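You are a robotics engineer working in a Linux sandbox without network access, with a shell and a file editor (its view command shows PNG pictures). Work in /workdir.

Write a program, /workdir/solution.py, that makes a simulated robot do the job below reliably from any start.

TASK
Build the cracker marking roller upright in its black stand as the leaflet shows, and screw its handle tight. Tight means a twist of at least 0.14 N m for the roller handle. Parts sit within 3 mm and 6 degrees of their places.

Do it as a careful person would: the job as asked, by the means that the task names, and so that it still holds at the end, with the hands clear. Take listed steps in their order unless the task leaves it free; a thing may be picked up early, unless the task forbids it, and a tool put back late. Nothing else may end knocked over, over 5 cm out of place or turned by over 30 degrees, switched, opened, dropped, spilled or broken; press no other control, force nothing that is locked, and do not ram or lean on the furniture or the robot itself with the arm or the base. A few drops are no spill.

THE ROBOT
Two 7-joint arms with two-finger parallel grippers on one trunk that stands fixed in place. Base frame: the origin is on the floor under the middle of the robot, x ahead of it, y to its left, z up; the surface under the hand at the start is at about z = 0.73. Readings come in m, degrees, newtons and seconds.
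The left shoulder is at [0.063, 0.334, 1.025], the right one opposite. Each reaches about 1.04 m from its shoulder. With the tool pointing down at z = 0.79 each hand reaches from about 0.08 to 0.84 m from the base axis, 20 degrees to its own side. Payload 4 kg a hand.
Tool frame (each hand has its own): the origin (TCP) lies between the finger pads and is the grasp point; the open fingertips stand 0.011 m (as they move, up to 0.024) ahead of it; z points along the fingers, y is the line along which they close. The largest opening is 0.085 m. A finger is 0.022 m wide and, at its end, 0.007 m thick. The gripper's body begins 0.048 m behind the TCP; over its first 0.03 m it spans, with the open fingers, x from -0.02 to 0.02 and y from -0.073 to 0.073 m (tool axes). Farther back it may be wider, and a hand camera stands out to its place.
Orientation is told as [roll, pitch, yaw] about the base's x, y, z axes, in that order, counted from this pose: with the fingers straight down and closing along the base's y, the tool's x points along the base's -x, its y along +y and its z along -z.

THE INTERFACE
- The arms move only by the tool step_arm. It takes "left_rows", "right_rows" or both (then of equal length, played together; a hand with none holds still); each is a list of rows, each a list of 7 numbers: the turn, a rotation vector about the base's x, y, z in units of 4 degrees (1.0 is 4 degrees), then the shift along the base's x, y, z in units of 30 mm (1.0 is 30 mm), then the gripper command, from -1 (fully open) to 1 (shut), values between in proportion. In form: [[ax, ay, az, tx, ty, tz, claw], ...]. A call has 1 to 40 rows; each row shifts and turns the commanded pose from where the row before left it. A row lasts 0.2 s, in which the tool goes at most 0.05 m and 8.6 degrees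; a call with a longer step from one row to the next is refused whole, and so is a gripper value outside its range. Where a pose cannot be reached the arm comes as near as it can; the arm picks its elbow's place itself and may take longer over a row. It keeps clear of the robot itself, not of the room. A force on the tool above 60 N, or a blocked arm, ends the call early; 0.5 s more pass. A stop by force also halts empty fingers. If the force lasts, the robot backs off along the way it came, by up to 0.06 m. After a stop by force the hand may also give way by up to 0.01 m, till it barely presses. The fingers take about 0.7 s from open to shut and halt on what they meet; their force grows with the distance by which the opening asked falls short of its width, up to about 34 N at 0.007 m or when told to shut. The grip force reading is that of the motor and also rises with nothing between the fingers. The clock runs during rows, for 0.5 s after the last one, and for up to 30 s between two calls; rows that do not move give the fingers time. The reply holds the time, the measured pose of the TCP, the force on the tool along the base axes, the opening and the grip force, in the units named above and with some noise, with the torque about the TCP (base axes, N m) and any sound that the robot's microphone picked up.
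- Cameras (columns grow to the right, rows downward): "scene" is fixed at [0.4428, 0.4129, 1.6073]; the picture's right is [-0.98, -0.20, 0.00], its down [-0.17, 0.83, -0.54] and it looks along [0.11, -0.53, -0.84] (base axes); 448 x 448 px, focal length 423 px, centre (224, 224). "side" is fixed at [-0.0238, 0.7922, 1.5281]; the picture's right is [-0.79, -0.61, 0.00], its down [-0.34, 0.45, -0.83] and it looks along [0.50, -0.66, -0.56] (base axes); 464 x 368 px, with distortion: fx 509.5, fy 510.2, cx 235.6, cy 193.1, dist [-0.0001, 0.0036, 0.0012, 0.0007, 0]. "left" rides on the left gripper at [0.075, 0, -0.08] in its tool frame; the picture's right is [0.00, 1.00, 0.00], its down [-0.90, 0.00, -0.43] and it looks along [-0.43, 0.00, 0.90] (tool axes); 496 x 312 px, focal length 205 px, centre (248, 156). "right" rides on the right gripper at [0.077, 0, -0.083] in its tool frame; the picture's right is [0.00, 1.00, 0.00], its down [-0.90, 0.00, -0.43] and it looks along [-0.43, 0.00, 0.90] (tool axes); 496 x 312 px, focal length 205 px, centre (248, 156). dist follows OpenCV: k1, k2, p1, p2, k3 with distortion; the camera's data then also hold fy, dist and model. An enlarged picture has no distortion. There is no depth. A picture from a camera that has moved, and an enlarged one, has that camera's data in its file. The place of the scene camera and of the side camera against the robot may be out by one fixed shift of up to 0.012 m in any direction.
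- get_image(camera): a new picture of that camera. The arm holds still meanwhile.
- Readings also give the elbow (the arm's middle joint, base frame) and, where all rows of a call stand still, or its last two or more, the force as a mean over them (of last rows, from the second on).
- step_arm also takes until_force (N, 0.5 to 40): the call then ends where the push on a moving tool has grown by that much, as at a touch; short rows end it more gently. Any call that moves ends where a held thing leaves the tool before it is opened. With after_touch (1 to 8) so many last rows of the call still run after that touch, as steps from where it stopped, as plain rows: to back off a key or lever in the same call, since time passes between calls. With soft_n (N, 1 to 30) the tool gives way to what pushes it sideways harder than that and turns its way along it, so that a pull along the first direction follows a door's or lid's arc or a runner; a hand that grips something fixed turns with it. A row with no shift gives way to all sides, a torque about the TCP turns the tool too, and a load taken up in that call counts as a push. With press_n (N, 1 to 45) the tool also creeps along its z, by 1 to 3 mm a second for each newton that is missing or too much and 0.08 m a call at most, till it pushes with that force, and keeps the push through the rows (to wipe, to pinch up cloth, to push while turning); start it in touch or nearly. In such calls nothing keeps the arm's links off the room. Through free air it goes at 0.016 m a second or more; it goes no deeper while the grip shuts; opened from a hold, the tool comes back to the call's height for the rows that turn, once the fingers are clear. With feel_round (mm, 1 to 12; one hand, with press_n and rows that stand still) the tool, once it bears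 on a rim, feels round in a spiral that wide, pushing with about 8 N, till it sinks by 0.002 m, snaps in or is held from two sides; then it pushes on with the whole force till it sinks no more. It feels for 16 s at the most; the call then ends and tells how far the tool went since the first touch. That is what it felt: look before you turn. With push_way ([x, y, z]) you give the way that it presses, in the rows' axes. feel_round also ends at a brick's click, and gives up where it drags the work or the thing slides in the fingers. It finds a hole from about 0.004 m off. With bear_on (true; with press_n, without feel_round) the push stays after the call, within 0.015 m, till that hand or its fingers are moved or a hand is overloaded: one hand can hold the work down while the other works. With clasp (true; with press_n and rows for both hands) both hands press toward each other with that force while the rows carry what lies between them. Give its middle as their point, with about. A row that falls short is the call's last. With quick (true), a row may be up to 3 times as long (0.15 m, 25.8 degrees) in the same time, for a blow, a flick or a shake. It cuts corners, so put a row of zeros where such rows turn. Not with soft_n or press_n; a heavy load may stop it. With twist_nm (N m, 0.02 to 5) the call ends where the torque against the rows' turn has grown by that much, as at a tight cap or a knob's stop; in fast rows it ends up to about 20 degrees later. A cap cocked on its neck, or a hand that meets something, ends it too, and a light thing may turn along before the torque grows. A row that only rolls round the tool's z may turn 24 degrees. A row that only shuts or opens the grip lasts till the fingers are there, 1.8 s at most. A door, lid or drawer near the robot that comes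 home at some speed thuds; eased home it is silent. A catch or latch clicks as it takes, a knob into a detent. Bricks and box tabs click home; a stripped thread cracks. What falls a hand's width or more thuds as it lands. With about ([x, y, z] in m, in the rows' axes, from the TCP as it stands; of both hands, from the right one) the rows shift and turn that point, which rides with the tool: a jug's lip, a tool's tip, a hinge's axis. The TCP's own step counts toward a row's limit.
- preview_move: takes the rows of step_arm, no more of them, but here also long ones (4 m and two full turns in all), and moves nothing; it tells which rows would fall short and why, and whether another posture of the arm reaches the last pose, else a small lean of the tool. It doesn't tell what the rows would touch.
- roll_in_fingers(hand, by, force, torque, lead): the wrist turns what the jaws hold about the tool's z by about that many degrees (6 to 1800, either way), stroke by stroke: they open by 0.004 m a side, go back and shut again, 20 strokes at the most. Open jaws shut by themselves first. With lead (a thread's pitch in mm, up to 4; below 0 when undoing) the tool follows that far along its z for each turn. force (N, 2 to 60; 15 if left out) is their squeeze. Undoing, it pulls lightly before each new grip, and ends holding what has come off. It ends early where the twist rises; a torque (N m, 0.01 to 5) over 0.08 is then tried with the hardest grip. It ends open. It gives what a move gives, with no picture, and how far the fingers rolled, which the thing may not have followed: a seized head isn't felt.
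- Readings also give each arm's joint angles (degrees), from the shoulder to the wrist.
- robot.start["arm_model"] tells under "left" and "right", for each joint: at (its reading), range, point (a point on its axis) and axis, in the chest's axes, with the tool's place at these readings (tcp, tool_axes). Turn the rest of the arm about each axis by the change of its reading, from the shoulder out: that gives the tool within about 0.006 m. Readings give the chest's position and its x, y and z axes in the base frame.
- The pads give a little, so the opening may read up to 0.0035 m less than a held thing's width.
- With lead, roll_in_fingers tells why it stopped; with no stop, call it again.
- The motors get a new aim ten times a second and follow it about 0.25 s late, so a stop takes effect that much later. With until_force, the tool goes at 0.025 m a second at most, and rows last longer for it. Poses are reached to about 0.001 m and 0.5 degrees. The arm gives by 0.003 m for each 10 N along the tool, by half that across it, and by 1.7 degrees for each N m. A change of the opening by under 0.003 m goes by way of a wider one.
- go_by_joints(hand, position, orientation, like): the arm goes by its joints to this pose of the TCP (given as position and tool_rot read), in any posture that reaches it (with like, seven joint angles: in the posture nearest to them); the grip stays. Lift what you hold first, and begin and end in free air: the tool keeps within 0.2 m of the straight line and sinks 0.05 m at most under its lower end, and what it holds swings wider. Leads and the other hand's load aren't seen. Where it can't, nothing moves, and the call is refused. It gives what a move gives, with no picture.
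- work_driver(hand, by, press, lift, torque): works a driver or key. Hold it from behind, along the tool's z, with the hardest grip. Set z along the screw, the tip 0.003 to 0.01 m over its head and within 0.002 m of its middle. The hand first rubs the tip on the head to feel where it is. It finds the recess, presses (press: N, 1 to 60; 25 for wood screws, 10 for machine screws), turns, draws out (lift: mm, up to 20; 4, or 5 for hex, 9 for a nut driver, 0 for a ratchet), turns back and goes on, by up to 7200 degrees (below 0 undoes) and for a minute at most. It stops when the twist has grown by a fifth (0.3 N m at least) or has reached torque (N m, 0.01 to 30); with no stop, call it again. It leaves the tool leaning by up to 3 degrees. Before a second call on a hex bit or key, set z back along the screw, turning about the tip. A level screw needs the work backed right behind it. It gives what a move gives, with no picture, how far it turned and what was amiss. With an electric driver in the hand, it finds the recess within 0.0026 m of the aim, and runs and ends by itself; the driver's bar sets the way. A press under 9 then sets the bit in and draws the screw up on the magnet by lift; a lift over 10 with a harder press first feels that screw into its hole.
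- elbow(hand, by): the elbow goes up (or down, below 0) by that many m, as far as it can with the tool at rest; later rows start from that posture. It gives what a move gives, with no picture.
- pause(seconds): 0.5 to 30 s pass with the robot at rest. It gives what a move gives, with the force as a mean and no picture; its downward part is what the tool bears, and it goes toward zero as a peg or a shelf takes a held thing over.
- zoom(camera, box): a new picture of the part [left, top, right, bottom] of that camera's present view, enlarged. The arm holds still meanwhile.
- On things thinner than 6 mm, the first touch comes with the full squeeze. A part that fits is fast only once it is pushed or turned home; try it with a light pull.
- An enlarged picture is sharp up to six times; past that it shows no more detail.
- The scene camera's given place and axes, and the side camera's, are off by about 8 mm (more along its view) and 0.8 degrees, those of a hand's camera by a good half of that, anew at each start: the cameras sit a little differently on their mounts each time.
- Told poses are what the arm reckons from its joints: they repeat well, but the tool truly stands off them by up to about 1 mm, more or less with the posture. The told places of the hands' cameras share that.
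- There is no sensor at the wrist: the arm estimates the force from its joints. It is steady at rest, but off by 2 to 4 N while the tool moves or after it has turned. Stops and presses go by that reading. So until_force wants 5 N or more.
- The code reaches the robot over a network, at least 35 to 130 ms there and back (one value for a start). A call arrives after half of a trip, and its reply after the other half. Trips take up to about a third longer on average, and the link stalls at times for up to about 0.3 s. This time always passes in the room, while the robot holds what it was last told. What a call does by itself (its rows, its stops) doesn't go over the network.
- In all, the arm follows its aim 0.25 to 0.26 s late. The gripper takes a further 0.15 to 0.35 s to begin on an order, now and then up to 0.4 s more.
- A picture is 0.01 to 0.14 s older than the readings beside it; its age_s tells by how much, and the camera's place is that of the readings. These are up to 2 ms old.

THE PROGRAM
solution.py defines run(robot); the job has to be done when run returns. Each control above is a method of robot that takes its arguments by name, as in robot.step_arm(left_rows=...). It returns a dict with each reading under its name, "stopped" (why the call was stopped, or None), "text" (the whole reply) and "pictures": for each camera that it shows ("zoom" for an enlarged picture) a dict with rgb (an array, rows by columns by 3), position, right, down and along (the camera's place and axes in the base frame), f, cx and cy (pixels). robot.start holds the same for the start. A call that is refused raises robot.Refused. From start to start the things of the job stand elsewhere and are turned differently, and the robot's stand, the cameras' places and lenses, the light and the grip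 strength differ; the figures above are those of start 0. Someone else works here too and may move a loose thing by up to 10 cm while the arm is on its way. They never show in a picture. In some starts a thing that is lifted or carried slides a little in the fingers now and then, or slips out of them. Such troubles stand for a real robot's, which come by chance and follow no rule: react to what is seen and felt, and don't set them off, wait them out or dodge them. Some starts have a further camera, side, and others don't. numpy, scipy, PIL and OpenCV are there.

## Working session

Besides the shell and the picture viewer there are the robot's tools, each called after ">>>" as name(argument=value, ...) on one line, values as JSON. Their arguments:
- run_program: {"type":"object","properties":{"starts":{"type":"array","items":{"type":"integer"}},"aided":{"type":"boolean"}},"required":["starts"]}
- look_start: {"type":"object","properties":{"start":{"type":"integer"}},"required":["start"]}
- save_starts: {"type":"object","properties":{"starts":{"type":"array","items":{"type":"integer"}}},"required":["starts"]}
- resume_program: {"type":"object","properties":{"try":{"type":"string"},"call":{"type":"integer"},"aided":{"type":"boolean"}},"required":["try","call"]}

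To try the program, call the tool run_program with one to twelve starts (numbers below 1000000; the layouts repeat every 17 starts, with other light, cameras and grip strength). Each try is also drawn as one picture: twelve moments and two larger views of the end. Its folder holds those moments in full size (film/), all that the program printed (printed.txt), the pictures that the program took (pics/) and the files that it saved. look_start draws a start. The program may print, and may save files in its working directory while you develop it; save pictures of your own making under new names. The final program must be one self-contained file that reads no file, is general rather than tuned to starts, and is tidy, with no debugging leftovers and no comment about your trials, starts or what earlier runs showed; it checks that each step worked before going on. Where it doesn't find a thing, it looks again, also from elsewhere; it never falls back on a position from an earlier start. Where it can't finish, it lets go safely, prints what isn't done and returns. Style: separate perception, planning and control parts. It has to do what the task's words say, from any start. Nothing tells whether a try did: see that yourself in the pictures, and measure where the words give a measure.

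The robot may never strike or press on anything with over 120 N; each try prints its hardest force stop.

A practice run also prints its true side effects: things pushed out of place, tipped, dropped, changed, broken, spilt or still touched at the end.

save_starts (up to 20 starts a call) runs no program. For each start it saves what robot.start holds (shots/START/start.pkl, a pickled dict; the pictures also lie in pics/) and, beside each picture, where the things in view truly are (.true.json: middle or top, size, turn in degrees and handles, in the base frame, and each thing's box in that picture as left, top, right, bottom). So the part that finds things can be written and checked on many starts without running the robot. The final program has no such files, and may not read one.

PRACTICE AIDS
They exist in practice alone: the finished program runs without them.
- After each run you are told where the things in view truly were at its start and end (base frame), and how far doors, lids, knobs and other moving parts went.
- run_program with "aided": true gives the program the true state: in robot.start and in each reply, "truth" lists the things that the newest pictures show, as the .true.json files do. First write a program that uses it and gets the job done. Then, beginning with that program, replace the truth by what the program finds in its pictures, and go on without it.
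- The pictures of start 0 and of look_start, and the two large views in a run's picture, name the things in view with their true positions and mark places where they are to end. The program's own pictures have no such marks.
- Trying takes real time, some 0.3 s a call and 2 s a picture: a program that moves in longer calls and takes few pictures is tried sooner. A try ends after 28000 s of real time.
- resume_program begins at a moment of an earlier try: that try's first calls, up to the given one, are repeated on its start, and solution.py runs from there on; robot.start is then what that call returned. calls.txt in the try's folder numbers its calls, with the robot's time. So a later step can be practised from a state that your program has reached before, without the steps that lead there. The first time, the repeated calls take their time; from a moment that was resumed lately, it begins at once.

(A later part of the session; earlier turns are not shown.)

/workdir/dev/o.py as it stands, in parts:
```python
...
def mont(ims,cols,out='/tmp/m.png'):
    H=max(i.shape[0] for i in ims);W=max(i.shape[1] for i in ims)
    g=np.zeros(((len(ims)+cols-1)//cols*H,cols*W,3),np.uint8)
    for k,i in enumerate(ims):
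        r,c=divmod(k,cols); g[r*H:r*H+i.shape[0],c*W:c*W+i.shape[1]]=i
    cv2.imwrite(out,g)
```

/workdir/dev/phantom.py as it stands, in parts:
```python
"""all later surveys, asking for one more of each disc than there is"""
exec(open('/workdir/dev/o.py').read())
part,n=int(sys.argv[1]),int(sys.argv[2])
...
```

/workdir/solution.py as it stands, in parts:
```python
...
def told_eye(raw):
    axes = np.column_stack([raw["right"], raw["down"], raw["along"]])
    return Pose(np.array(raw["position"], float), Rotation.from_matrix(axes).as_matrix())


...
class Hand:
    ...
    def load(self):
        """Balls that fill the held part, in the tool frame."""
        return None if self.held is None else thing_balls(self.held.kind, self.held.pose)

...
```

>>> run_program(starts=[22105,41007,52003,63004,74006,85001,96009,107004,118011,129006,140003,151010])

```text
start 22105: the program ran to its end; ended at 815 s after 402 calls; force stops 0; side effects: none; picture: runs/036_start22105/film.png
truly, at the start (base frame, m): roller stand middle [0.686, 0.038, 0.76], turned 75.0 degrees; roller axle middle [0.482, -0.058, 0.752], turned 102.0 degrees; guide ring middle [0.672, -0.152, 0.745], turned 31.0 degrees; short spacer middle [0.559, 0.059, 0.746], turned 84.0 degrees; marking wheel middle [0.423, 0.132, 0.746], turned -47.0 degrees; long spacer middle [0.589, -0.405, 0.751], turned 24.0 degrees; marking wheel middle [0.552, -0.26, 0.746], turned 62.0 degrees; long spacer middle [0.754, 0.242, 0.746], turned -69.0 degrees; marking wheel middle [0.668, 0.218, 0.746], turned -24.0 degrees; short spacer middle [0.418, -0.322, 0.744], turned 117.0 degrees; guide ring middle [0.413, 0.256, 0.743], turned 53.0 degrees; roller handle middle [0.613, -0.222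, 0.77], turned -177.0 degrees; grey prep board middle [0.582, -0.048, 0.735], turned -90.0 degrees
truly, at the end (base frame, m): roller stand middle [0.686, 0.038, 0.76], turned 75.0 degrees; roller axle middle [0.686, 0.038, 0.846], turned -18.0 degrees; guide ring middle [0.685, 0.038, 0.811], turned 60.0 degrees; short spacer middle [0.686, 0.037, 0.822], turned 94.0 degrees; marking wheel middle [0.686, 0.038, 0.868], turned -95.0 degrees; long spacer middle [0.686, 0.037, 0.851], turned 114.0 degrees; marking wheel middle [0.686, 0.038, 0.901], turned 104.0 degrees; long spacer middle [0.685, 0.038, 0.884], turned -160.0 degrees; marking wheel middle [0.686, 0.038, 0.834], turned -57.0 degrees; short spacer middle [0.686, 0.038, 0.913], turned -99.0 degrees; guide ring middle [0.686, 0.038, 0.924], turned 32.0 degrees; roller handle middle [0.686, 0.038, 0.961], turned -153.0 degrees; spice jar middle [0.273, -0.523, 1.34], turned -177.0 degrees
Step 1: the axle is in place.
Step 2: the guide ring is in place.
Step 3: the short spacer is in place.
Step 4: the marking wheel is in place.
Step 5: the long spacer is in place.
Step 6: the marking wheel is in place.
Step 7: the long spacer is in place.
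Step 8: the marking wheel is in place.
Step 9: the short spacer is in place.
Step 10: the guide ring is in place.
The handle bears a twist of 0.33 N m.
Step 11: the handle is in place.
The roller is built.

start 41007: the program ran to its end; ended at 922 s after 421 calls; force stops 0; side effects: none; picture: runs/036_start41007/film.png
truly, at the start (base frame, m): roller stand middle [0.687, -0.038, 0.76], turned -136.0 degrees; roller axle middle [0.48, -0.07, 0.752], turned 102.0 degrees; guide ring middle [0.427, -0.286, 0.745], turned 49.0 degrees; short spacer middle [0.451, 0.23, 0.746], turned -143.0 degrees; marking wheel middle [0.603, 0.183, 0.746], turned -130.0 degrees; long spacer middle [0.534, -0.286, 0.751], turned 14.0 degrees; marking wheel middle [0.469, -0.417, 0.746], turned 166.0 degrees; long spacer middle [0.522, 0.316, 0.746], turned 64.0 degrees; marking wheel middle [0.483, 0.134, 0.746], turned 131.0 degrees; short spacer middle [0.567, 0.109, 0.746], turned 145.0 degrees; guide ring middle [0.703, 0.153, 0.745], turned 125.0 degrees; roller handle middle [0.395, -0.042, 0.76], turned 175.0 degrees; grey prep board middle [0.58, -0.06, 0.735], turned -90.0 degrees
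truly, at the end (base frame, m): roller stand middle [0.687, -0.038, 0.76], turned -136.0 degrees; roller axle middle [0.687, -0.038, 0.846], turned -48.0 degrees; guide ring middle [0.687, -0.038, 0.924], turned 134.0 degrees; short spacer middle [0.687, -0.037, 0.913], turned 170.0 degrees; marking wheel middle [0.687, -0.037, 0.834], turned -104.0 degrees; long spacer middle [0.688, -0.038, 0.851], turned 42.0 degrees; marking wheel middle [0.687, -0.037, 0.901], turned -94.0 degrees; long spacer middle [0.687, -0.038, 0.884], turned -41.0 degrees; marking wheel middle [0.687, -0.038, 0.868], turned 127.0 degrees; short spacer middle [0.687, -0.037, 0.822], turned -174.0 degrees; guide ring middle [0.687, -0.038, 0.811], turned 126.0 degrees; roller handle middle [0.687, -0.038, 0.961], turned 71.0 degrees
Step 1: the axle is in place.
With the guide ring: the guide ring has left the fingers.
Step 2: the guide ring is in place.
Step 3: the short spacer is in place.
Step 4: the marking wheel is in place.
Step 5: the long spacer is in place.
Step 6: the marking wheel is in place.
Step 7: the long spacer is in place.
Step 8: the marking wheel is in place.
Step 9: the short spacer is in place.
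Step 10: the guide ring is in place.
The handle bears a twist of 0.68 N m.
Step 11: the handle is in place.
The roller is built.

start 52003: the program ran to its end; ended at 921 s after 435 calls; force stops 0; side effects: none; picture: runs/036_start52003/film.png
truly, at the start (base frame, m): roller stand middle [0.656, -0.075, 0.76], turned -19.0 degrees; roller axle middle [0.48, -0.07, 0.752], turned 98.0 degrees; guide ring middle [0.712, -0.344, 0.745], turned 115.0 degrees; short spacer middle [0.457, 0.109, 0.746], turned -84.0 degrees; marking wheel middle [0.573, 0.042, 0.746], turned -163.0 degrees; long spacer middle [0.44, -0.279, 0.751], turned -31.0 degrees; marking wheel middle [0.648, -0.235, 0.746], turned -126.0 degrees; long spacer middle [0.714, 0.138, 0.751], turned 122.0 degrees; marking wheel middle [0.421, 0.19, 0.746], turned 28.0 degrees; short spacer middle [0.603, -0.359, 0.746], turned 144.0 degrees; guide ring middle [0.545, 0.135, 0.745], turned 120.0 degrees; roller handle middle [0.802, -0.09, 0.742], turned 41.0 degrees; grey prep board middle [0.58, -0.06, 0.735], turned -90.0 degrees
truly, at the end (base frame, m): roller stand middle [0.656, -0.075, 0.76], turned -19.0 degrees; roller axle middle [0.656, -0.075, 0.846], turned -111.0 degrees; guide ring middle [0.656, -0.075, 0.924], turned 153.0 degrees; short spacer middle [0.656, -0.075, 0.913], turned -128.0 degrees; marking wheel middle [0.656, -0.075, 0.834], turned -170.0 degrees; long spacer middle [0.656, -0.075, 0.884], turned 38.0 degrees; marking wheel middle [0.656, -0.075, 0.868], turned -104.0 degrees; long spacer middle [0.656, -0.075, 0.851], turned 115.0 degrees; marking wheel middle [0.656, -0.075, 0.901], turned -23.0 degrees; short spacer middle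 [0.656, -0.075, 0.822], turned -164.0 degrees; guide ring middle [0.656, -0.075, 0.811], turned 144.0 degrees; roller handle middle [0.656, -0.075, 0.961], turned 144.0 degrees
Step 1: the axle is in place.
Step 2: the guide ring is in place.
Step 3: the short spacer is in place.
Step 4: the marking wheel is in place.
Step 5: the long spacer is in place.
Step 6: the marking wheel is in place.
Step 7: the long spacer is in place.
Step 8: the marking wheel is in place.
Step 9: the short spacer is in place.
Step 10: the guide ring is in place.
The handle bears a twist of 0.46 N m.
Step 11: the handle is in place.
The roller is built.

start 63004: the program ran to its end; ended at 838 s after 405 calls; force stops 0; side effects: none; picture: runs/036_start63004/film.png
truly, at the start (base frame, m): roller stand middle [0.464, 0.01, 0.76], turned -91.0 degrees; roller axle middle [0.378, -0.069, 0.752], turned 88.0 degrees; guide ring middle [0.453, -0.304, 0.745], turned -46.0 degrees; short spacer middle [0.515, 0.126, 0.746], turned 10.0 degrees; marking wheel middle [0.327, 0.169, 0.746], turned 28.0 degrees; long spacer middle [0.54, -0.383, 0.751], turned -72.0 degrees; marking wheel middle [0.641, -0.359, 0.744], turned -115.0 degrees; long spacer middle [0.65, -0.234, 0.746], turned 166.0 degrees; marking wheel middle [0.634, 0.012, 0.746], turned -145.0 degrees; short spacer middle [0.469, -0.423, 0.744], turned -169.0 degrees; guide ring middle [0.349, 0.279, 0.745], turned -151.0 degrees; roller handle middle [0.507, -0.231, 0.77], turned 165.0 degrees; spice jar middle [0.37, -0.523, 1.34], turned 168.0 degrees; grey prep board middle [0.478, -0.059, 0.735], turned -90.0 degrees
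truly, at the end (base frame, m): roller stand middle [0.464, 0.01, 0.76], turned -91.0 degrees; roller axle middle [0.464, 0.01, 0.846], turned -93.0 degrees; guide ring middle [0.464, 0.009, 0.924], turned -49.0 degrees; short spacer middle [0.464, 0.01, 0.822], turned 4.0 degrees; marking wheel middle [0.464, 0.01, 0.901], turned -7.0 degrees; long spacer middle [0.464, 0.009, 0.884], turned 28.0 degrees; marking wheel middle [0.464, 0.009, 0.868], turned -17.0 degrees; long spacer middle [0.463, 0.01, 0.851], turned -94.0 degrees; marking wheel middle [0.464, 0.01, 0.834], turned -177.0 degrees; short spacer middle [0.464, 0.009, 0.913], turned 11.0 degrees; guide ring middle [0.463, 0.009, 0.811], turned -141.0 degrees; roller handle middle [0.464, 0.01, 0.961], turned 177.0 degrees; spice jar middle [0.37, -0.523, 1.34], turned 168.0 degrees; red cloth middle [0.69, -0.564, 0.735], its own corners [[0.825, -0.493, 0.731], [0.818, -0.639, 0.731], [0.567, -0.664, 0.731], [0.56, -0.528, 0.731]], 56% lying open
Step 1: the axle is in place.
Step 2: the guide ring is in place.
Step 3: the short spacer is in place.
Step 4: the marking wheel is in place.
Step 5: the long spacer is in place.
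Step 6: the marking wheel is in place.
Step 7: the long spacer is in place.
Step 8: the marking wheel is in place.
Step 9: the short spacer is in place.
Step 10: the guide ring is in place.
The handle bears a twist of 0.71 N m.
Step 11: the handle is in place.
The roller is built.

start 74006: the program ran to its end; ended at 1092 s after 495 calls; force stops 0; side effects: none; picture: runs/036_start74006/film.png
truly, at the start (base frame, m): roller stand middle [0.686, 0.038, 0.76], turned 75.0 degrees; roller axle middle [0.482, -0.058, 0.752], turned 102.0 degrees; guide ring middle [0.672, -0.152, 0.745], turned 31.0 degrees; short spacer middle [0.559, 0.059, 0.746], turned 84.0 degrees; marking wheel middle [0.423, 0.132, 0.746], turned -47.0 degrees; long spacer middle [0.589, -0.405, 0.751], turned 24.0 degrees; marking wheel middle [0.552, -0.26, 0.746], turned 62.0 degrees; long spacer middle [0.754, 0.242, 0.746], turned -69.0 degrees; marking wheel middle [0.668, 0.218, 0.746], turned -24.0 degrees; short spacer middle [0.418, -0.322, 0.744], turned 117.0 degrees; guide ring middle [0.413, 0.256, 0.743], turned 53.0 degrees; roller handle middle [0.613, -0.222, 0.77], turned -177.0 degrees; grey prep board middle [0.582, -0.048, 0.735], turned -90.0 degrees
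truly, at the end (base frame, m): roller stand middle [0.686, 0.038, 0.76], turned 75.0 degrees; roller axle middle [0.686, 0.038, 0.846], turned -17.0 degrees; guide ring middle [0.686, 0.038, 0.811], turned 60.0 degrees; short spacer middle [0.686, 0.037, 0.822], turned 93.0 degrees; marking wheel middle [0.686, 0.038, 0.868], turned -96.0 degrees; long spacer middle [0.686, 0.038, 0.851], turned 111.0 degrees; marking wheel middle [0.686, 0.037, 0.901], turned 103.0 degrees; long spacer middle [0.686, 0.037, 0.884], turned -141.0 degrees; marking wheel middle [0.686, 0.038, 0.834], turned -58.0 degrees; short spacer middle [0.686, 0.037, 0.913], turned -79.0 degrees; guide ring middle [0.686, 0.037, 0.924], turned 14.0 degrees; roller handle middle [0.686, 0.038, 0.961], turned -167.0 degrees
Step 1: the axle is in place.
Step 2: the guide ring is in place.
Step 3: the short spacer is in place.
Step 4: the marking wheel is in place.
Step 5: the long spacer is in place.
Step 6: the marking wheel is in place.
With the long spacer: the long spacer has left the fingers.
Step 7: the long spacer is in place.
Step 8: the marking wheel is in place.
Step 9: the short spacer is in place.
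With the guide ring: the guide ring has left the fingers.
Step 10: the guide ring is in place.
With the handle: the handle has left the fingers.
The handle bears a twist of 0.44 N m.
Step 11: the handle is in place.
The roller is built.

start 85001: the program ran to its end; ended at 831 s after 394 calls; force stops 0; side effects: none; picture: runs/036_start85001/film.png
truly, at the start (base frame, m): roller stand middle [0.563, -0.112, 0.76], turned 99.0 degrees; roller axle middle [0.38, -0.12, 0.752], turned 99.0 degrees; guide ring middle [0.346, -0.386, 0.745], turned -71.0 degrees; short spacer middle [0.353, 0.027, 0.746], turned -141.0 degrees; marking wheel middle [0.431, 0.13, 0.746], turned 124.0 degrees; long spacer middle [0.525, -0.294, 0.751], turned 82.0 degrees; marking wheel middle [0.536, -0.368, 0.746], turned 142.0 degrees; long spacer middle [0.452, -0.058, 0.751], turned -114.0 degrees; marking wheel middle [0.53, 0.069, 0.746], turned 71.0 degrees; short spacer middle [0.54, -0.457, 0.746], turned -15.0 degrees; guide ring middle [0.624, 0.131, 0.745], turned -32.0 degrees; roller handle middle [0.386, -0.253, 0.77], turned -13.0 degrees; grey prep board middle [0.48, -0.11, 0.735], turned -90.0 degrees; leaflet middle [0.795, -0.173, 0.863], turned -79.0 degrees; red cloth middle [0.689, -0.614, 0.735], its own corners [[0.824, -0.544, 0.731], [0.817, -0.689, 0.731], [0.567, -0.715, 0.731], [0.559, -0.578, 0.731]], 56% lying open
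truly, at the end (base frame, m): roller stand middle [0.563, -0.112, 0.76], turned 99.0 degrees; roller axle middle [0.563, -0.112, 0.846], turned 7.0 degrees; guide ring middle [0.563, -0.111, 0.924], turned 31.0 degrees; short spacer middle [0.563, -0.113, 0.822], turned -132.0 degrees; marking wheel middle [0.563, -0.112, 0.868], turned 100.0 degrees; long spacer middle [0.563, -0.112, 0.884], turned 135.0 degrees; marking wheel middle [0.563, -0.111, 0.901], turned -151.0 degrees; long spacer middle [0.563, -0.112, 0.851], turned -110.0 degrees; marking wheel middle [0.563, -0.112, 0.834], turned 49.0 degrees; short spacer middle [0.563, -0.111, 0.913], turned 66.0 degrees; guide ring middle [0.563, -0.112, 0.811], turned -71.0 degrees; roller handle middle [0.563, -0.112, 0.961], turned 112.0 degrees; grey prep board middle [0.48, -0.11, 0.735], turned -90.0 degrees; red cloth middle [0.689, -0.614, 0.735], its own corners [[0.824, -0.544, 0.731], [0.817, -0.689, 0.731], [0.567, -0.715, 0.731], [0.559, -0.578, 0.731]], 56% lying open
Step 1: the axle is in place.
Step 2: the guide ring is in place.
Step 3: the short spacer is in place.
Step 4: the marking wheel is in place.
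Step 5: the long spacer is in place.
Step 6: the marking wheel is in place.
Step 7: the long spacer is in place.
Step 8: the marking wheel is in place.
Step 9: the short spacer is in place.
Step 10: the guide ring is in place.
The handle bears a twist of 0.40 N m.
Step 11: the handle is in place.
The roller is built.

start 96009: the program ran to its end; ended at 946 s after 455 calls; force stops 0; side effects: none; picture: runs/036_start96009/film.png
truly, at the start (base frame, m): roller stand middle [0.474, -0.049, 0.76], turned 83.0 degrees; roller axle middle [0.38, -0.07, 0.752], turned 89.0 degrees; guide ring middle [0.383, -0.394, 0.745], turned 90.0 degrees; short spacer middle [0.586, 0.285, 0.746], turned 114.0 degrees; marking wheel middle [0.342, 0.219, 0.746], turned 131.0 degrees; long spacer middle [0.5, -0.399, 0.751], turned 94.0 degrees; marking wheel middle [0.313, -0.238, 0.743], turned -73.0 degrees; long spacer middle [0.563, 0.196, 0.751], turned -17.0 degrees; marking wheel middle [0.341, 0.099, 0.746], turned 131.0 degrees; short spacer middle [0.572, -0.393, 0.746], turned -114.0 degrees; guide ring middle [0.639, -0.031, 0.745], turned 107.0 degrees; roller handle middle [0.542, 0.14, 0.77], turned 40.0 degrees; grey prep board middle [0.48, -0.06, 0.735], turned -90.0 degrees; leaflet middle [0.809, -0.002, 0.863], turned -90.0 degrees; cream cloth middle [0.707, 0.45, 0.739], its own corners [[0.584, 0.355, 0.731], [0.591, 0.506, 0.731], [0.829, 0.55, 0.731], [0.828, 0.39, 0.731]], 43% lying open
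truly, at the end (base frame, m): roller stand middle [0.474, -0.049, 0.76], turned 83.0 degrees; roller axle middle [0.474, -0.049, 0.846], turned -99.0 degrees; guide ring middle [0.473, -0.049, 0.924], turned -145.0 degrees; short spacer middle [0.474, -0.049, 0.822], turned 108.0 degrees; marking wheel middle [0.474, -0.049, 0.868], turned 91.0 degrees; long spacer middle [0.474, -0.05, 0.884], turned 175.0 degrees; marking wheel middle [0.473, -0.049, 0.901], turned -4.0 degrees; long spacer middle [0.473, -0.049, 0.851], turned -26.0 degrees; marking wheel middle [0.474, -0.049, 0.834], turned 165.0 degrees; short spacer middle [0.473, -0.049, 0.913], turned -32.0 degrees; guide ring middle [0.474, -0.049, 0.811], turned 82.0 degrees; roller handle middle [0.474, -0.049, 0.961], turned 35.0 degrees; red cloth middle [0.689, -0.564, 0.735], its own corners [[0.824, -0.494, 0.731], [0.817, -0.639, 0.731], [0.567, -0.665, 0.731], [0.559, -0.528, 0.731]], 56% lying open
Step 1: the axle is in place.
Step 2: the guide ring is in place.
With the short spacer: the fingers shut to 0.000 m, which is not the short spacer.
Step 3: the short spacer is in place.
Step 4: the marking wheel is in place.
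Step 5: the long spacer is in place.
Step 6: the marking wheel is in place.
Step 7: the long spacer is in place.
Step 8: the marking wheel is in place.
Step 9: the short spacer is in place.
Step 10: the guide ring is in place.
The handle bears a twist of 0.38 N m.
Step 11: the handle is in place.
The roller is built.

start 107004: the program ran to its end; ended at 1146 s after 501 calls; force stops 0; side effects: none; picture: runs/036_start107004/film.png
truly, at the start (base frame, m): roller stand middle [0.47, -0.16, 0.76], turned -90.0 degrees; roller axle middle [0.33, -0.17, 0.752], turned 94.0 degrees; guide ring middle [0.58, -0.471, 0.745], turned -16.0 degrees; short spacer middle [0.514, 0.128, 0.746], turned -109.0 degrees; marking wheel middle [0.574, -0.106, 0.746], turned -100.0 degrees; long spacer middle [0.333, -0.448, 0.751], turned 111.0 degrees; marking wheel middle [0.322, -0.344, 0.746], turned -168.0 degrees; long spacer middle [0.314, 0.018, 0.751], turned 82.0 degrees; marking wheel middle [0.421, 0.036, 0.746], turned -56.0 degrees; short spacer middle [0.417, -0.042, 0.746], turned -131.0 degrees; guide ring middle [0.298, 0.189, 0.745], turned 149.0 degrees; roller handle middle [0.498, -0.28, 0.77], turned 104.0 degrees; grey prep board middle [0.43, -0.16, 0.735], turned -90.0 degrees; leaflet middle [0.756, -0.179, 0.863], turned -89.0 degrees
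truly, at the end (base frame, m): roller stand middle [0.47, -0.16, 0.76], turned -90.0 degrees; roller axle middle [0.47, -0.16, 0.846], turned -2.0 degrees; guide ring middle [0.47, -0.159, 0.924], turned 26.0 degrees; short spacer middle [0.47, -0.159, 0.913], turned -170.0 degrees; marking wheel middle [0.47, -0.16, 0.868], turned -103.0 degrees; long spacer middle [0.47, -0.159, 0.851], turned -146.0 degrees; marking wheel middle [0.47, -0.159, 0.901], turned -162.0 degrees; long spacer middle [0.47, -0.159, 0.884], turned -31.0 degrees; marking wheel middle [0.47, -0.16, 0.834], turned -30.0 degrees; short spacer middle [0.471, -0.16, 0.822], turned -101.0 degrees; guide ring middle [0.471, -0.16, 0.811], turned -168.0 degrees; roller handle middle [0.47, -0.16, 0.961], turned 117.0 degrees; red cloth middle [0.64, -0.664, 0.735], its own corners [[0.775, -0.593, 0.731], [0.768, -0.739, 0.731], [0.517, -0.764, 0.731], [0.51, -0.628, 0.731]], 56% lying open; grey prep board middle [0.43, -0.16, 0.735], turned -90.0 degrees; cream cloth middle [0.657, 0.35, 0.739], its own corners [[0.534, 0.255, 0.731], [0.541, 0.406, 0.731], [0.779, 0.451, 0.731], [0.778, 0.29, 0.731]], 43% lying open
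truly, parts that move: white cracker carton right side turns from 90 (shut) to 0 (open) degrees: 0 at the start, 0 to 0 on the way, 0 at the end; white cracker carton right back ear turns from 90 (shut) to 0 (open) degrees: 0 at the start, 0 to 0 on the way, 0 at the end
Step 1: the axle is in place.
Step 2: the guide ring is in place.
Step 3: the short spacer is in place.
Step 4: the marking wheel is in place.
With the long spacer: the fingers shut to 0.000 m, which is not the long spacer.
With the long spacer: the long spacer has left the fingers.
Step 5: the long spacer is in place.
Step 6: the marking wheel is in place.
Step 7: the long spacer is in place.
With the marking wheel: the marking wheel has left the fingers.
With the marking wheel: the marking wheel has left the fingers.
Step 8: the marking wheel is in place.
Step 9: the short spacer is in place.
Step 10: the guide ring is in place.
The handle bears a twist of 0.45 N m.
Step 11: the handle is in place.
The roller is built.

start 118011: the program ran to its end; ended at 936 s after 444 calls; force stops 0; side effects: none; picture: runs/036_start118011/film.png
truly, at the start (base frame, m): roller stand middle [0.513, -0.012, 0.76], turned -88.0 degrees; roller axle middle [0.283, -0.123, 0.752], turned 104.0 degrees; guide ring middle [0.351, -0.484, 0.742], turned -108.0 degrees; short spacer middle [0.317, 0.03, 0.746], turned -110.0 degrees; marking wheel middle [0.497, 0.099, 0.746], turned 14.0 degrees; long spacer middle [0.209, -0.059, 0.746], turned 163.0 degrees; marking wheel middle [0.533, -0.178, 0.746], turned -166.0 degrees; long spacer middle [0.216, 0.088, 0.747], turned -123.0 degrees; marking wheel middle [0.382, -0.118, 0.746], turned 68.0 degrees; short spacer middle [0.381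, -0.024, 0.746], turned -41.0 degrees; guide ring middle [0.509, 0.218, 0.745], turned 133.0 degrees; roller handle middle [0.309, -0.413, 0.77], turned -22.0 degrees; leaflet middle [0.726, -0.175, 0.863], turned -77.0 degrees; grey prep board middle [0.383, -0.115, 0.735], turned -91.0 degrees
truly, at the end (base frame, m): roller stand middle [0.513, -0.013, 0.76], turned -89.0 degrees; roller axle middle [0.513, -0.013, 0.846], turned -91.0 degrees; guide ring middle [0.512, -0.013, 0.924], turned 43.0 degrees; short spacer middle [0.513, -0.012, 0.822], turned -67.0 degrees; marking wheel middle [0.512, -0.012, 0.834], turned 29.0 degrees; long spacer middle [0.512, -0.013, 0.851], turned -110.0 degrees; marking wheel middle [0.512, -0.012, 0.868], turned -121.0 degrees; long spacer middle [0.512, -0.012, 0.884], turned 81.0 degrees; marking wheel middle [0.512, -0.012, 0.901], turned 147.0 degrees; short spacer middle [0.512, -0.012, 0.913], turned 19.0 degrees; guide ring middle [0.512, -0.012, 0.811], turned 132.0 degrees; roller handle middle [0.513, -0.013, 0.961], turned 104.0 degrees; red cloth middle [0.59, -0.614, 0.735], its own corners [[0.725, -0.543, 0.731], [0.718, -0.689, 0.731], [0.467, -0.714, 0.731], [0.46, -0.578, 0.731]], 56% lying open; cream cloth middle [0.607, 0.4, 0.739], its own corners [[0.484, 0.305, 0.731], [0.491, 0.456, 0.731], [0.729, 0.501, 0.731], [0.728, 0.34, 0.731]], 43% lying open; spice jar middle [0.27, -0.573, 1.34], turned 168.0 degrees; leaflet middle [0.726, -0.175, 0.863], turned -77.0 degrees
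Step 1: the axle is in place.
Step 2: the guide ring is in place.
Step 3: the short spacer is in place.
Step 4: the marking wheel is in place.
Step 5: the long spacer is in place.
With the marking wheel: the fingers shut to 0.000 m, which is not the marking wheel.
Step 6: the marking wheel is in place.
Step 7: the long spacer is in place.
Step 8: the marking wheel is in place.
Step 9: the short spacer is in place.
Step 10: the guide ring is in place.
The handle bears a twist of 0.42 N m.
Step 11: the handle is in place.
The roller is built.

start 129006: the program ran to its end; ended at 1039 s after 485 calls; force stops 0; side effects: none; picture: runs/036_start129006/film.png
truly, at the start (base frame, m): roller stand middle [0.474, -0.049, 0.76], turned 83.0 degrees; roller axle middle [0.38, -0.07, 0.752], turned 89.0 degrees; guide ring middle [0.383, -0.394, 0.745], turned 90.0 degrees; short spacer middle [0.586, 0.285, 0.746], turned 114.0 degrees; marking wheel middle [0.342, 0.219, 0.746], turned 131.0 degrees; long spacer middle [0.5, -0.399, 0.751], turned 94.0 degrees; marking wheel middle [0.313, -0.238, 0.743], turned -73.0 degrees; long spacer middle [0.563, 0.196, 0.751], turned -17.0 degrees; marking wheel middle [0.341, 0.099, 0.746], turned 131.0 degrees; short spacer middle [0.572, -0.393, 0.746], turned -114.0 degrees; guide ring middle [0.639, -0.031, 0.745], turned 107.0 degrees; roller handle middle [0.542, 0.14, 0.77], turned 40.0 degrees; grey prep board middle [0.48, -0.06, 0.735], turned -90.0 degrees; leaflet middle [0.809, -0.002, 0.863], turned -90.0 degrees; red cloth middle [0.69, -0.564, 0.735], its own corners [[0.825, -0.493, 0.731], [0.818, -0.639, 0.731], [0.567, -0.664, 0.731], [0.56, -0.528, 0.731]], 56% lying open
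truly, at the end (base frame, m): roller stand middle [0.474, -0.049, 0.76], turned 83.0 degrees; roller axle middle [0.474, -0.049, 0.846], turned -99.0 degrees; guide ring middle [0.474, -0.048, 0.924], turned -141.0 degrees; short spacer middle [0.474, -0.049, 0.822], turned 90.0 degrees; marking wheel middle [0.474, -0.049, 0.868], turned 91.0 degrees; long spacer middle [0.474, -0.049, 0.884], turned 175.0 degrees; marking wheel middle [0.474, -0.048, 0.901], turned -4.0 degrees; long spacer middle [0.475, -0.049, 0.851], turned -25.0 degrees; marking wheel middle [0.474, -0.048, 0.834], turned 161.0 degrees; short spacer middle [0.474, -0.048, 0.913], turned -34.0 degrees; guide ring middle [0.474, -0.049, 0.811], turned 82.0 degrees; roller handle middle [0.474, -0.049, 0.961], turned -40.0 degrees; red cloth middle [0.69, -0.564, 0.735], its own corners [[0.825, -0.493, 0.731], [0.818, -0.639, 0.731], [0.567, -0.664, 0.731], [0.56, -0.528, 0.731]], 56% lying open
Step 1: the axle is in place.
Step 2: the guide ring is in place.
Step 3: the short spacer is in place.
Step 4: the marking wheel is in place.
Step 5: the long spacer is in place.
Step 6: the marking wheel is in place.
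Step 7: the long spacer is in place.
Step 8: the marking wheel is in place.
Step 9: the short spacer is in place.
Step 10: the guide ring is in place.
With the handle: the handle has left the fingers.
The handle bears a twist of 0.41 N m.
Step 11: the handle is in place.
The roller is built.

start 140003: the program ran to its end; ended at 901 s after 436 calls; force stops 0; side effects: none; picture: runs/036_start140003/film.png
truly, at the start (base frame, m): roller stand middle [0.693, -0.039, 0.76], turned 6.0 degrees; roller axle middle [0.475, -0.111, 0.752], turned 100.0 degrees; guide ring middle [0.602, -0.45, 0.745], turned -1.0 degrees; short spacer middle [0.549, 0.248, 0.746], turned -47.0 degrees; marking wheel middle [0.556, -0.111, 0.746], turned 160.0 degrees; long spacer middle [0.537, -0.183, 0.751], turned -154.0 degrees; marking wheel middle [0.684, -0.278, 0.746], turned -31.0 degrees; long spacer middle [0.712, 0.243, 0.751], turned -178.0 degrees; marking wheel middle [0.479, 0.053, 0.746], turned 85.0 degrees; short spacer middle [0.401, -0.289, 0.743], turned -173.0 degrees; guide ring middle [0.572, 0.078, 0.745], turned 100.0 degrees; roller handle middle [0.436, -0.023, 0.77], turned -39.0 degrees; grey prep board middle [0.575, -0.105, 0.735], turned -92.0 degrees; leaflet middle [0.884, 0.006, 0.863], turned -94.0 degrees
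truly, at the end (base frame, m): roller stand middle [0.693, -0.039, 0.76], turned 6.0 degrees; roller axle middle [0.693, -0.039, 0.846], turned -87.0 degrees; guide ring middle [0.693, -0.04, 0.924], turned 94.0 degrees; short spacer middle [0.693, -0.039, 0.822], turned -88.0 degrees; marking wheel middle [0.693, -0.039, 0.868], turned -166.0 degrees; long spacer middle [0.693, -0.04, 0.884], turned -118.0 degrees; marking wheel middle [0.693, -0.039, 0.834], turned 3.0 degrees; long spacer middle [0.693, -0.039, 0.851], turned 170.0 degrees; marking wheel middle [0.693, -0.04, 0.901], turned 140.0 degrees; short spacer middle [0.693, -0.04, 0.913], turned 94.0 degrees; guide ring middle [0.693, -0.04, 0.811], turned 117.0 degrees; roller handle middle [0.693, -0.039, 0.961], turned -117.0 degrees; grey prep board middle [0.575, -0.105, 0.735], turned -92.0 degrees
Step 1: the axle is in place.
Step 2: the guide ring is in place.
Step 3: the short spacer is in place.
Step 4: the marking wheel is in place.
Step 5: the long spacer is in place.
Step 6: the marking wheel is in place.
Step 7: the long spacer is in place.
With the marking wheel: the fingers shut to 0.000 m, which is not the marking wheel.
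Step 8: the marking wheel is in place.
Step 9: the short spacer is in place.
Step 10: the guide ring is in place.
The handle bears a twist of 0.53 N m.
Step 11: the handle is in place.
The roller is built.

start 151010: the program ran to its end; ended at 796 s after 389 calls; force stops 0; side effects: none; picture: runs/036_start151010/film.png
truly, at the start (base frame, m): roller stand middle [0.521, -0.102, 0.76], turned -133.0 degrees; roller axle middle [0.33, -0.12, 0.752], turned 100.0 degrees; guide ring middle [0.306, -0.359, 0.745], turned 10.0 degrees; short spacer middle [0.392, 0.249, 0.746], turned 35.0 degrees; marking wheel middle [0.321, 0.063, 0.746], turned 143.0 degrees; long spacer middle [0.283, -0.242, 0.751], turned -100.0 degrees; marking wheel middle [0.458, -0.459, 0.746], turned -174.0 degrees; long spacer middle [0.417, 0.175, 0.751], turned 117.0 degrees; marking wheel middle [0.532, 0.223, 0.746], turned 99.0 degrees; short spacer middle [0.529, -0.358, 0.746], turned -15.0 degrees; guide ring middle [0.573, 0.11, 0.745], turned 175.0 degrees; roller handle middle [0.537, -0.441, 0.77], turned 88.0 degrees; red cloth middle [0.64, -0.614, 0.735], its own corners [[0.775, -0.543, 0.731], [0.768, -0.689, 0.731], [0.517, -0.714, 0.731], [0.51, -0.578, 0.731]], 56% lying open; grey prep board middle [0.43, -0.11, 0.735], turned -90.0 degrees; leaflet middle [0.773, -0.169, 0.863], turned -104.0 degrees; cream cloth middle [0.657, 0.4, 0.739], its own corners [[0.534, 0.305, 0.731], [0.541, 0.456, 0.731], [0.779, 0.501, 0.731], [0.778, 0.34, 0.731]], 43% lying open
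truly, at the end (base frame, m): roller stand middle [0.521, -0.102, 0.76], turned -133.0 degrees; roller axle middle [0.521, -0.102, 0.846], turned -45.0 degrees; guide ring middle [0.522, -0.102, 0.924], turned 137.0 degrees; short spacer middle [0.522, -0.102, 0.913], turned -21.0 degrees; marking wheel middle [0.521, -0.102, 0.868], turned -159.0 degrees; long spacer middle [0.521, -0.102, 0.851], turned -58.0 degrees; marking wheel middle [0.522, -0.102, 0.901], turned -51.0 degrees; long spacer middle [0.522, -0.102, 0.884], turned 84.0 degrees; marking wheel middle [0.521, -0.101, 0.834], turned 99.0 degrees; short spacer middle [0.522, -0.102, 0.822], turned 28.0 degrees; guide ring middle [0.521, -0.102, 0.811], turned 174.0 degrees; roller handle middle [0.521, -0.102, 0.961], turned 135.0 degrees; red cloth middle [0.64, -0.614, 0.735], its own corners [[0.775, -0.543, 0.731], [0.768, -0.689, 0.731], [0.517, -0.714, 0.731], [0.51, -0.578, 0.731]], 56% lying open; leaflet middle [0.773, -0.169, 0.863], turned -104.0 degrees; grey prep board middle [0.43, -0.11, 0.735], turned -90.0 degrees; cream cloth middle [0.657, 0.4, 0.739], its own corners [[0.534, 0.305, 0.731], [0.541, 0.456, 0.731], [0.779, 0.501, 0.731], [0.778, 0.34, 0.731]], 43% lying open
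Step 1: the axle is in place.
Step 2: the guide ring is in place.
Step 3: the short spacer is in place.
Step 4: the marking wheel is in place.
Step 5: the long spacer is in place.
Step 6: the marking wheel is in place.
Step 7: the long spacer is in place.
Step 8: the marking wheel is in place.
Step 9: the short spacer is in place.
Step 10: the guide ring is in place.
The handle bears a twist of 0.43 N m.
Step 11: the handle is in place.
The roller is built.
```

```bash
cd /workdir && cmp solution.py runs/036_start151010/solution.py && echo same-as-run; cat src/*.py | cmp - solution.py && echo same-as-src; grep -n "open(\|pickle\|truth\|imwrite\|np.save\|import " solution.py | head -20; grep -n -i "start [0-9]\|trial\|run 0\|debug\|TODO" solution.py; grep -h "twist of" runs/036_*/printed.txt | sort | sed -n '1p;$p'; grep -c "left the fingers" runs/036_*/printed.txt | grep -v ":0"; grep -c "shut to" runs/036_*/printed.txt | grep -v ":0"
cat > /tmp/t.py <<'E'
exec(open('/workdir/dev/o.py').read())
ims=[]
for d in sorted(glob.glob('/workdir/runs/036_*')):
    tr=[l for l in open(d+'/printed.txt') if l.startswith('With')]
    fs=sorted(glob.glob(d+'/pics/*zoom.png')); F=[json.load(open(f[:-4]+'.json')) for f in fs]
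    sv=[abs(j['f']-307)<8 and j['position'][2]>1.05 for j in F]
    idx=[k for k in range(10,len(fs)-1) if not sv[k] and sv[k+1]]
    for k,t in zip(idx,tr):
        if 'shut to' in t:
            side=0 if F[k]['position'][1]>-0.08 else 1
            for j in (k,2+4*side,4+4*side,k+1+2*side,k+2+2*side):
                im=cv2.imread(fs[j]); s=300/max(im.shape[:2]); im=cv2.resize(im,None,fx=s,fy=s,interpolation=cv2.INTER_AREA)
                cv2.putText(im,d[23:]+' '+fs[j][-12:-9]+' '+t[9:].split(':')[0],(3,14),0,0.42,(255,0,0),1); ims.append(im)
mont(ims,5)
E
python3 /tmp/t.py
```

```text
same-as-run
same-as-src
7:from copy import copy
8:from dataclasses import dataclass, field, replace
9:from itertools import product
10:from typing import NamedTuple
12:import cv2
13:import numpy as np
14:from scipy.spatial.transform import Rotation
The handle bears a twist of 0.33 N m.
The handle bears a twist of 0.71 N m.
runs/036_start107004/printed.txt:3
runs/036_start129006/printed.txt:1
runs/036_start41007/printed.txt:1
runs/036_start74006/printed.txt:3
runs/036_start107004/printed.txt:1
runs/036_start118011/printed.txt:1
runs/036_start140003/printed.txt:1
runs/036_start96009/printed.txt:1
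```

View /tmp/m.png

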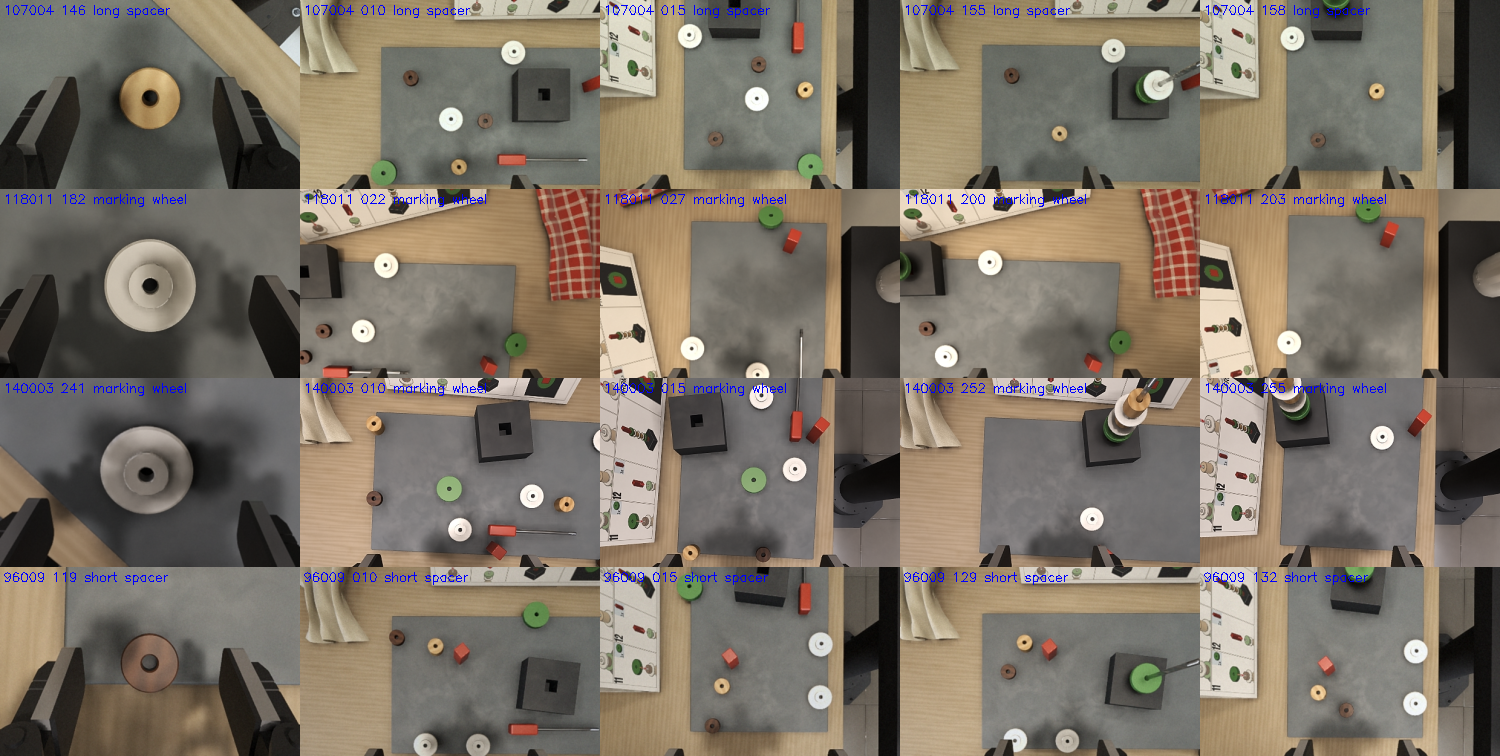

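View /workdir/runs/036_start74006/film.png

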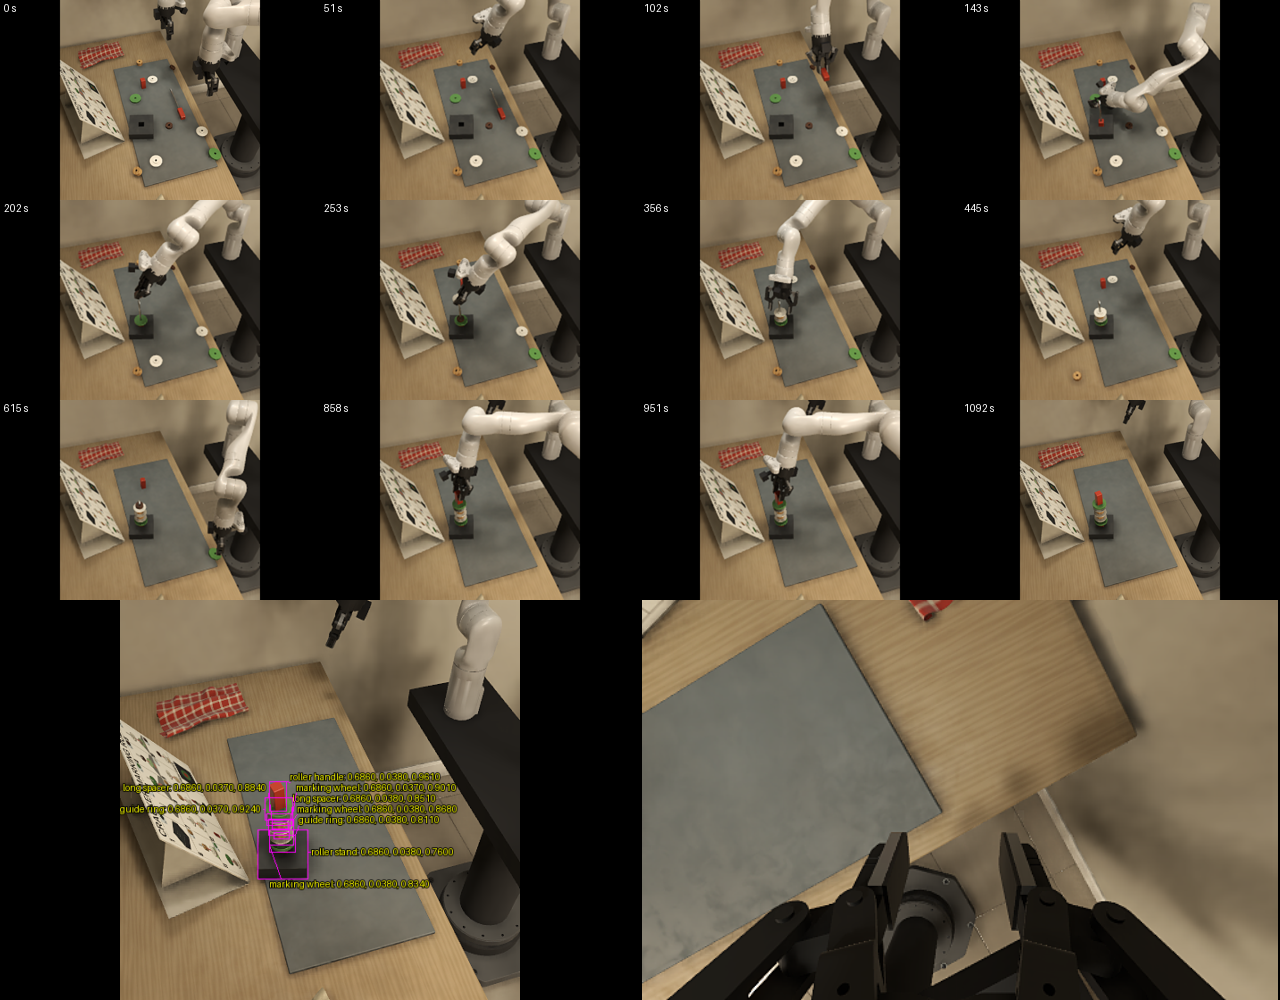

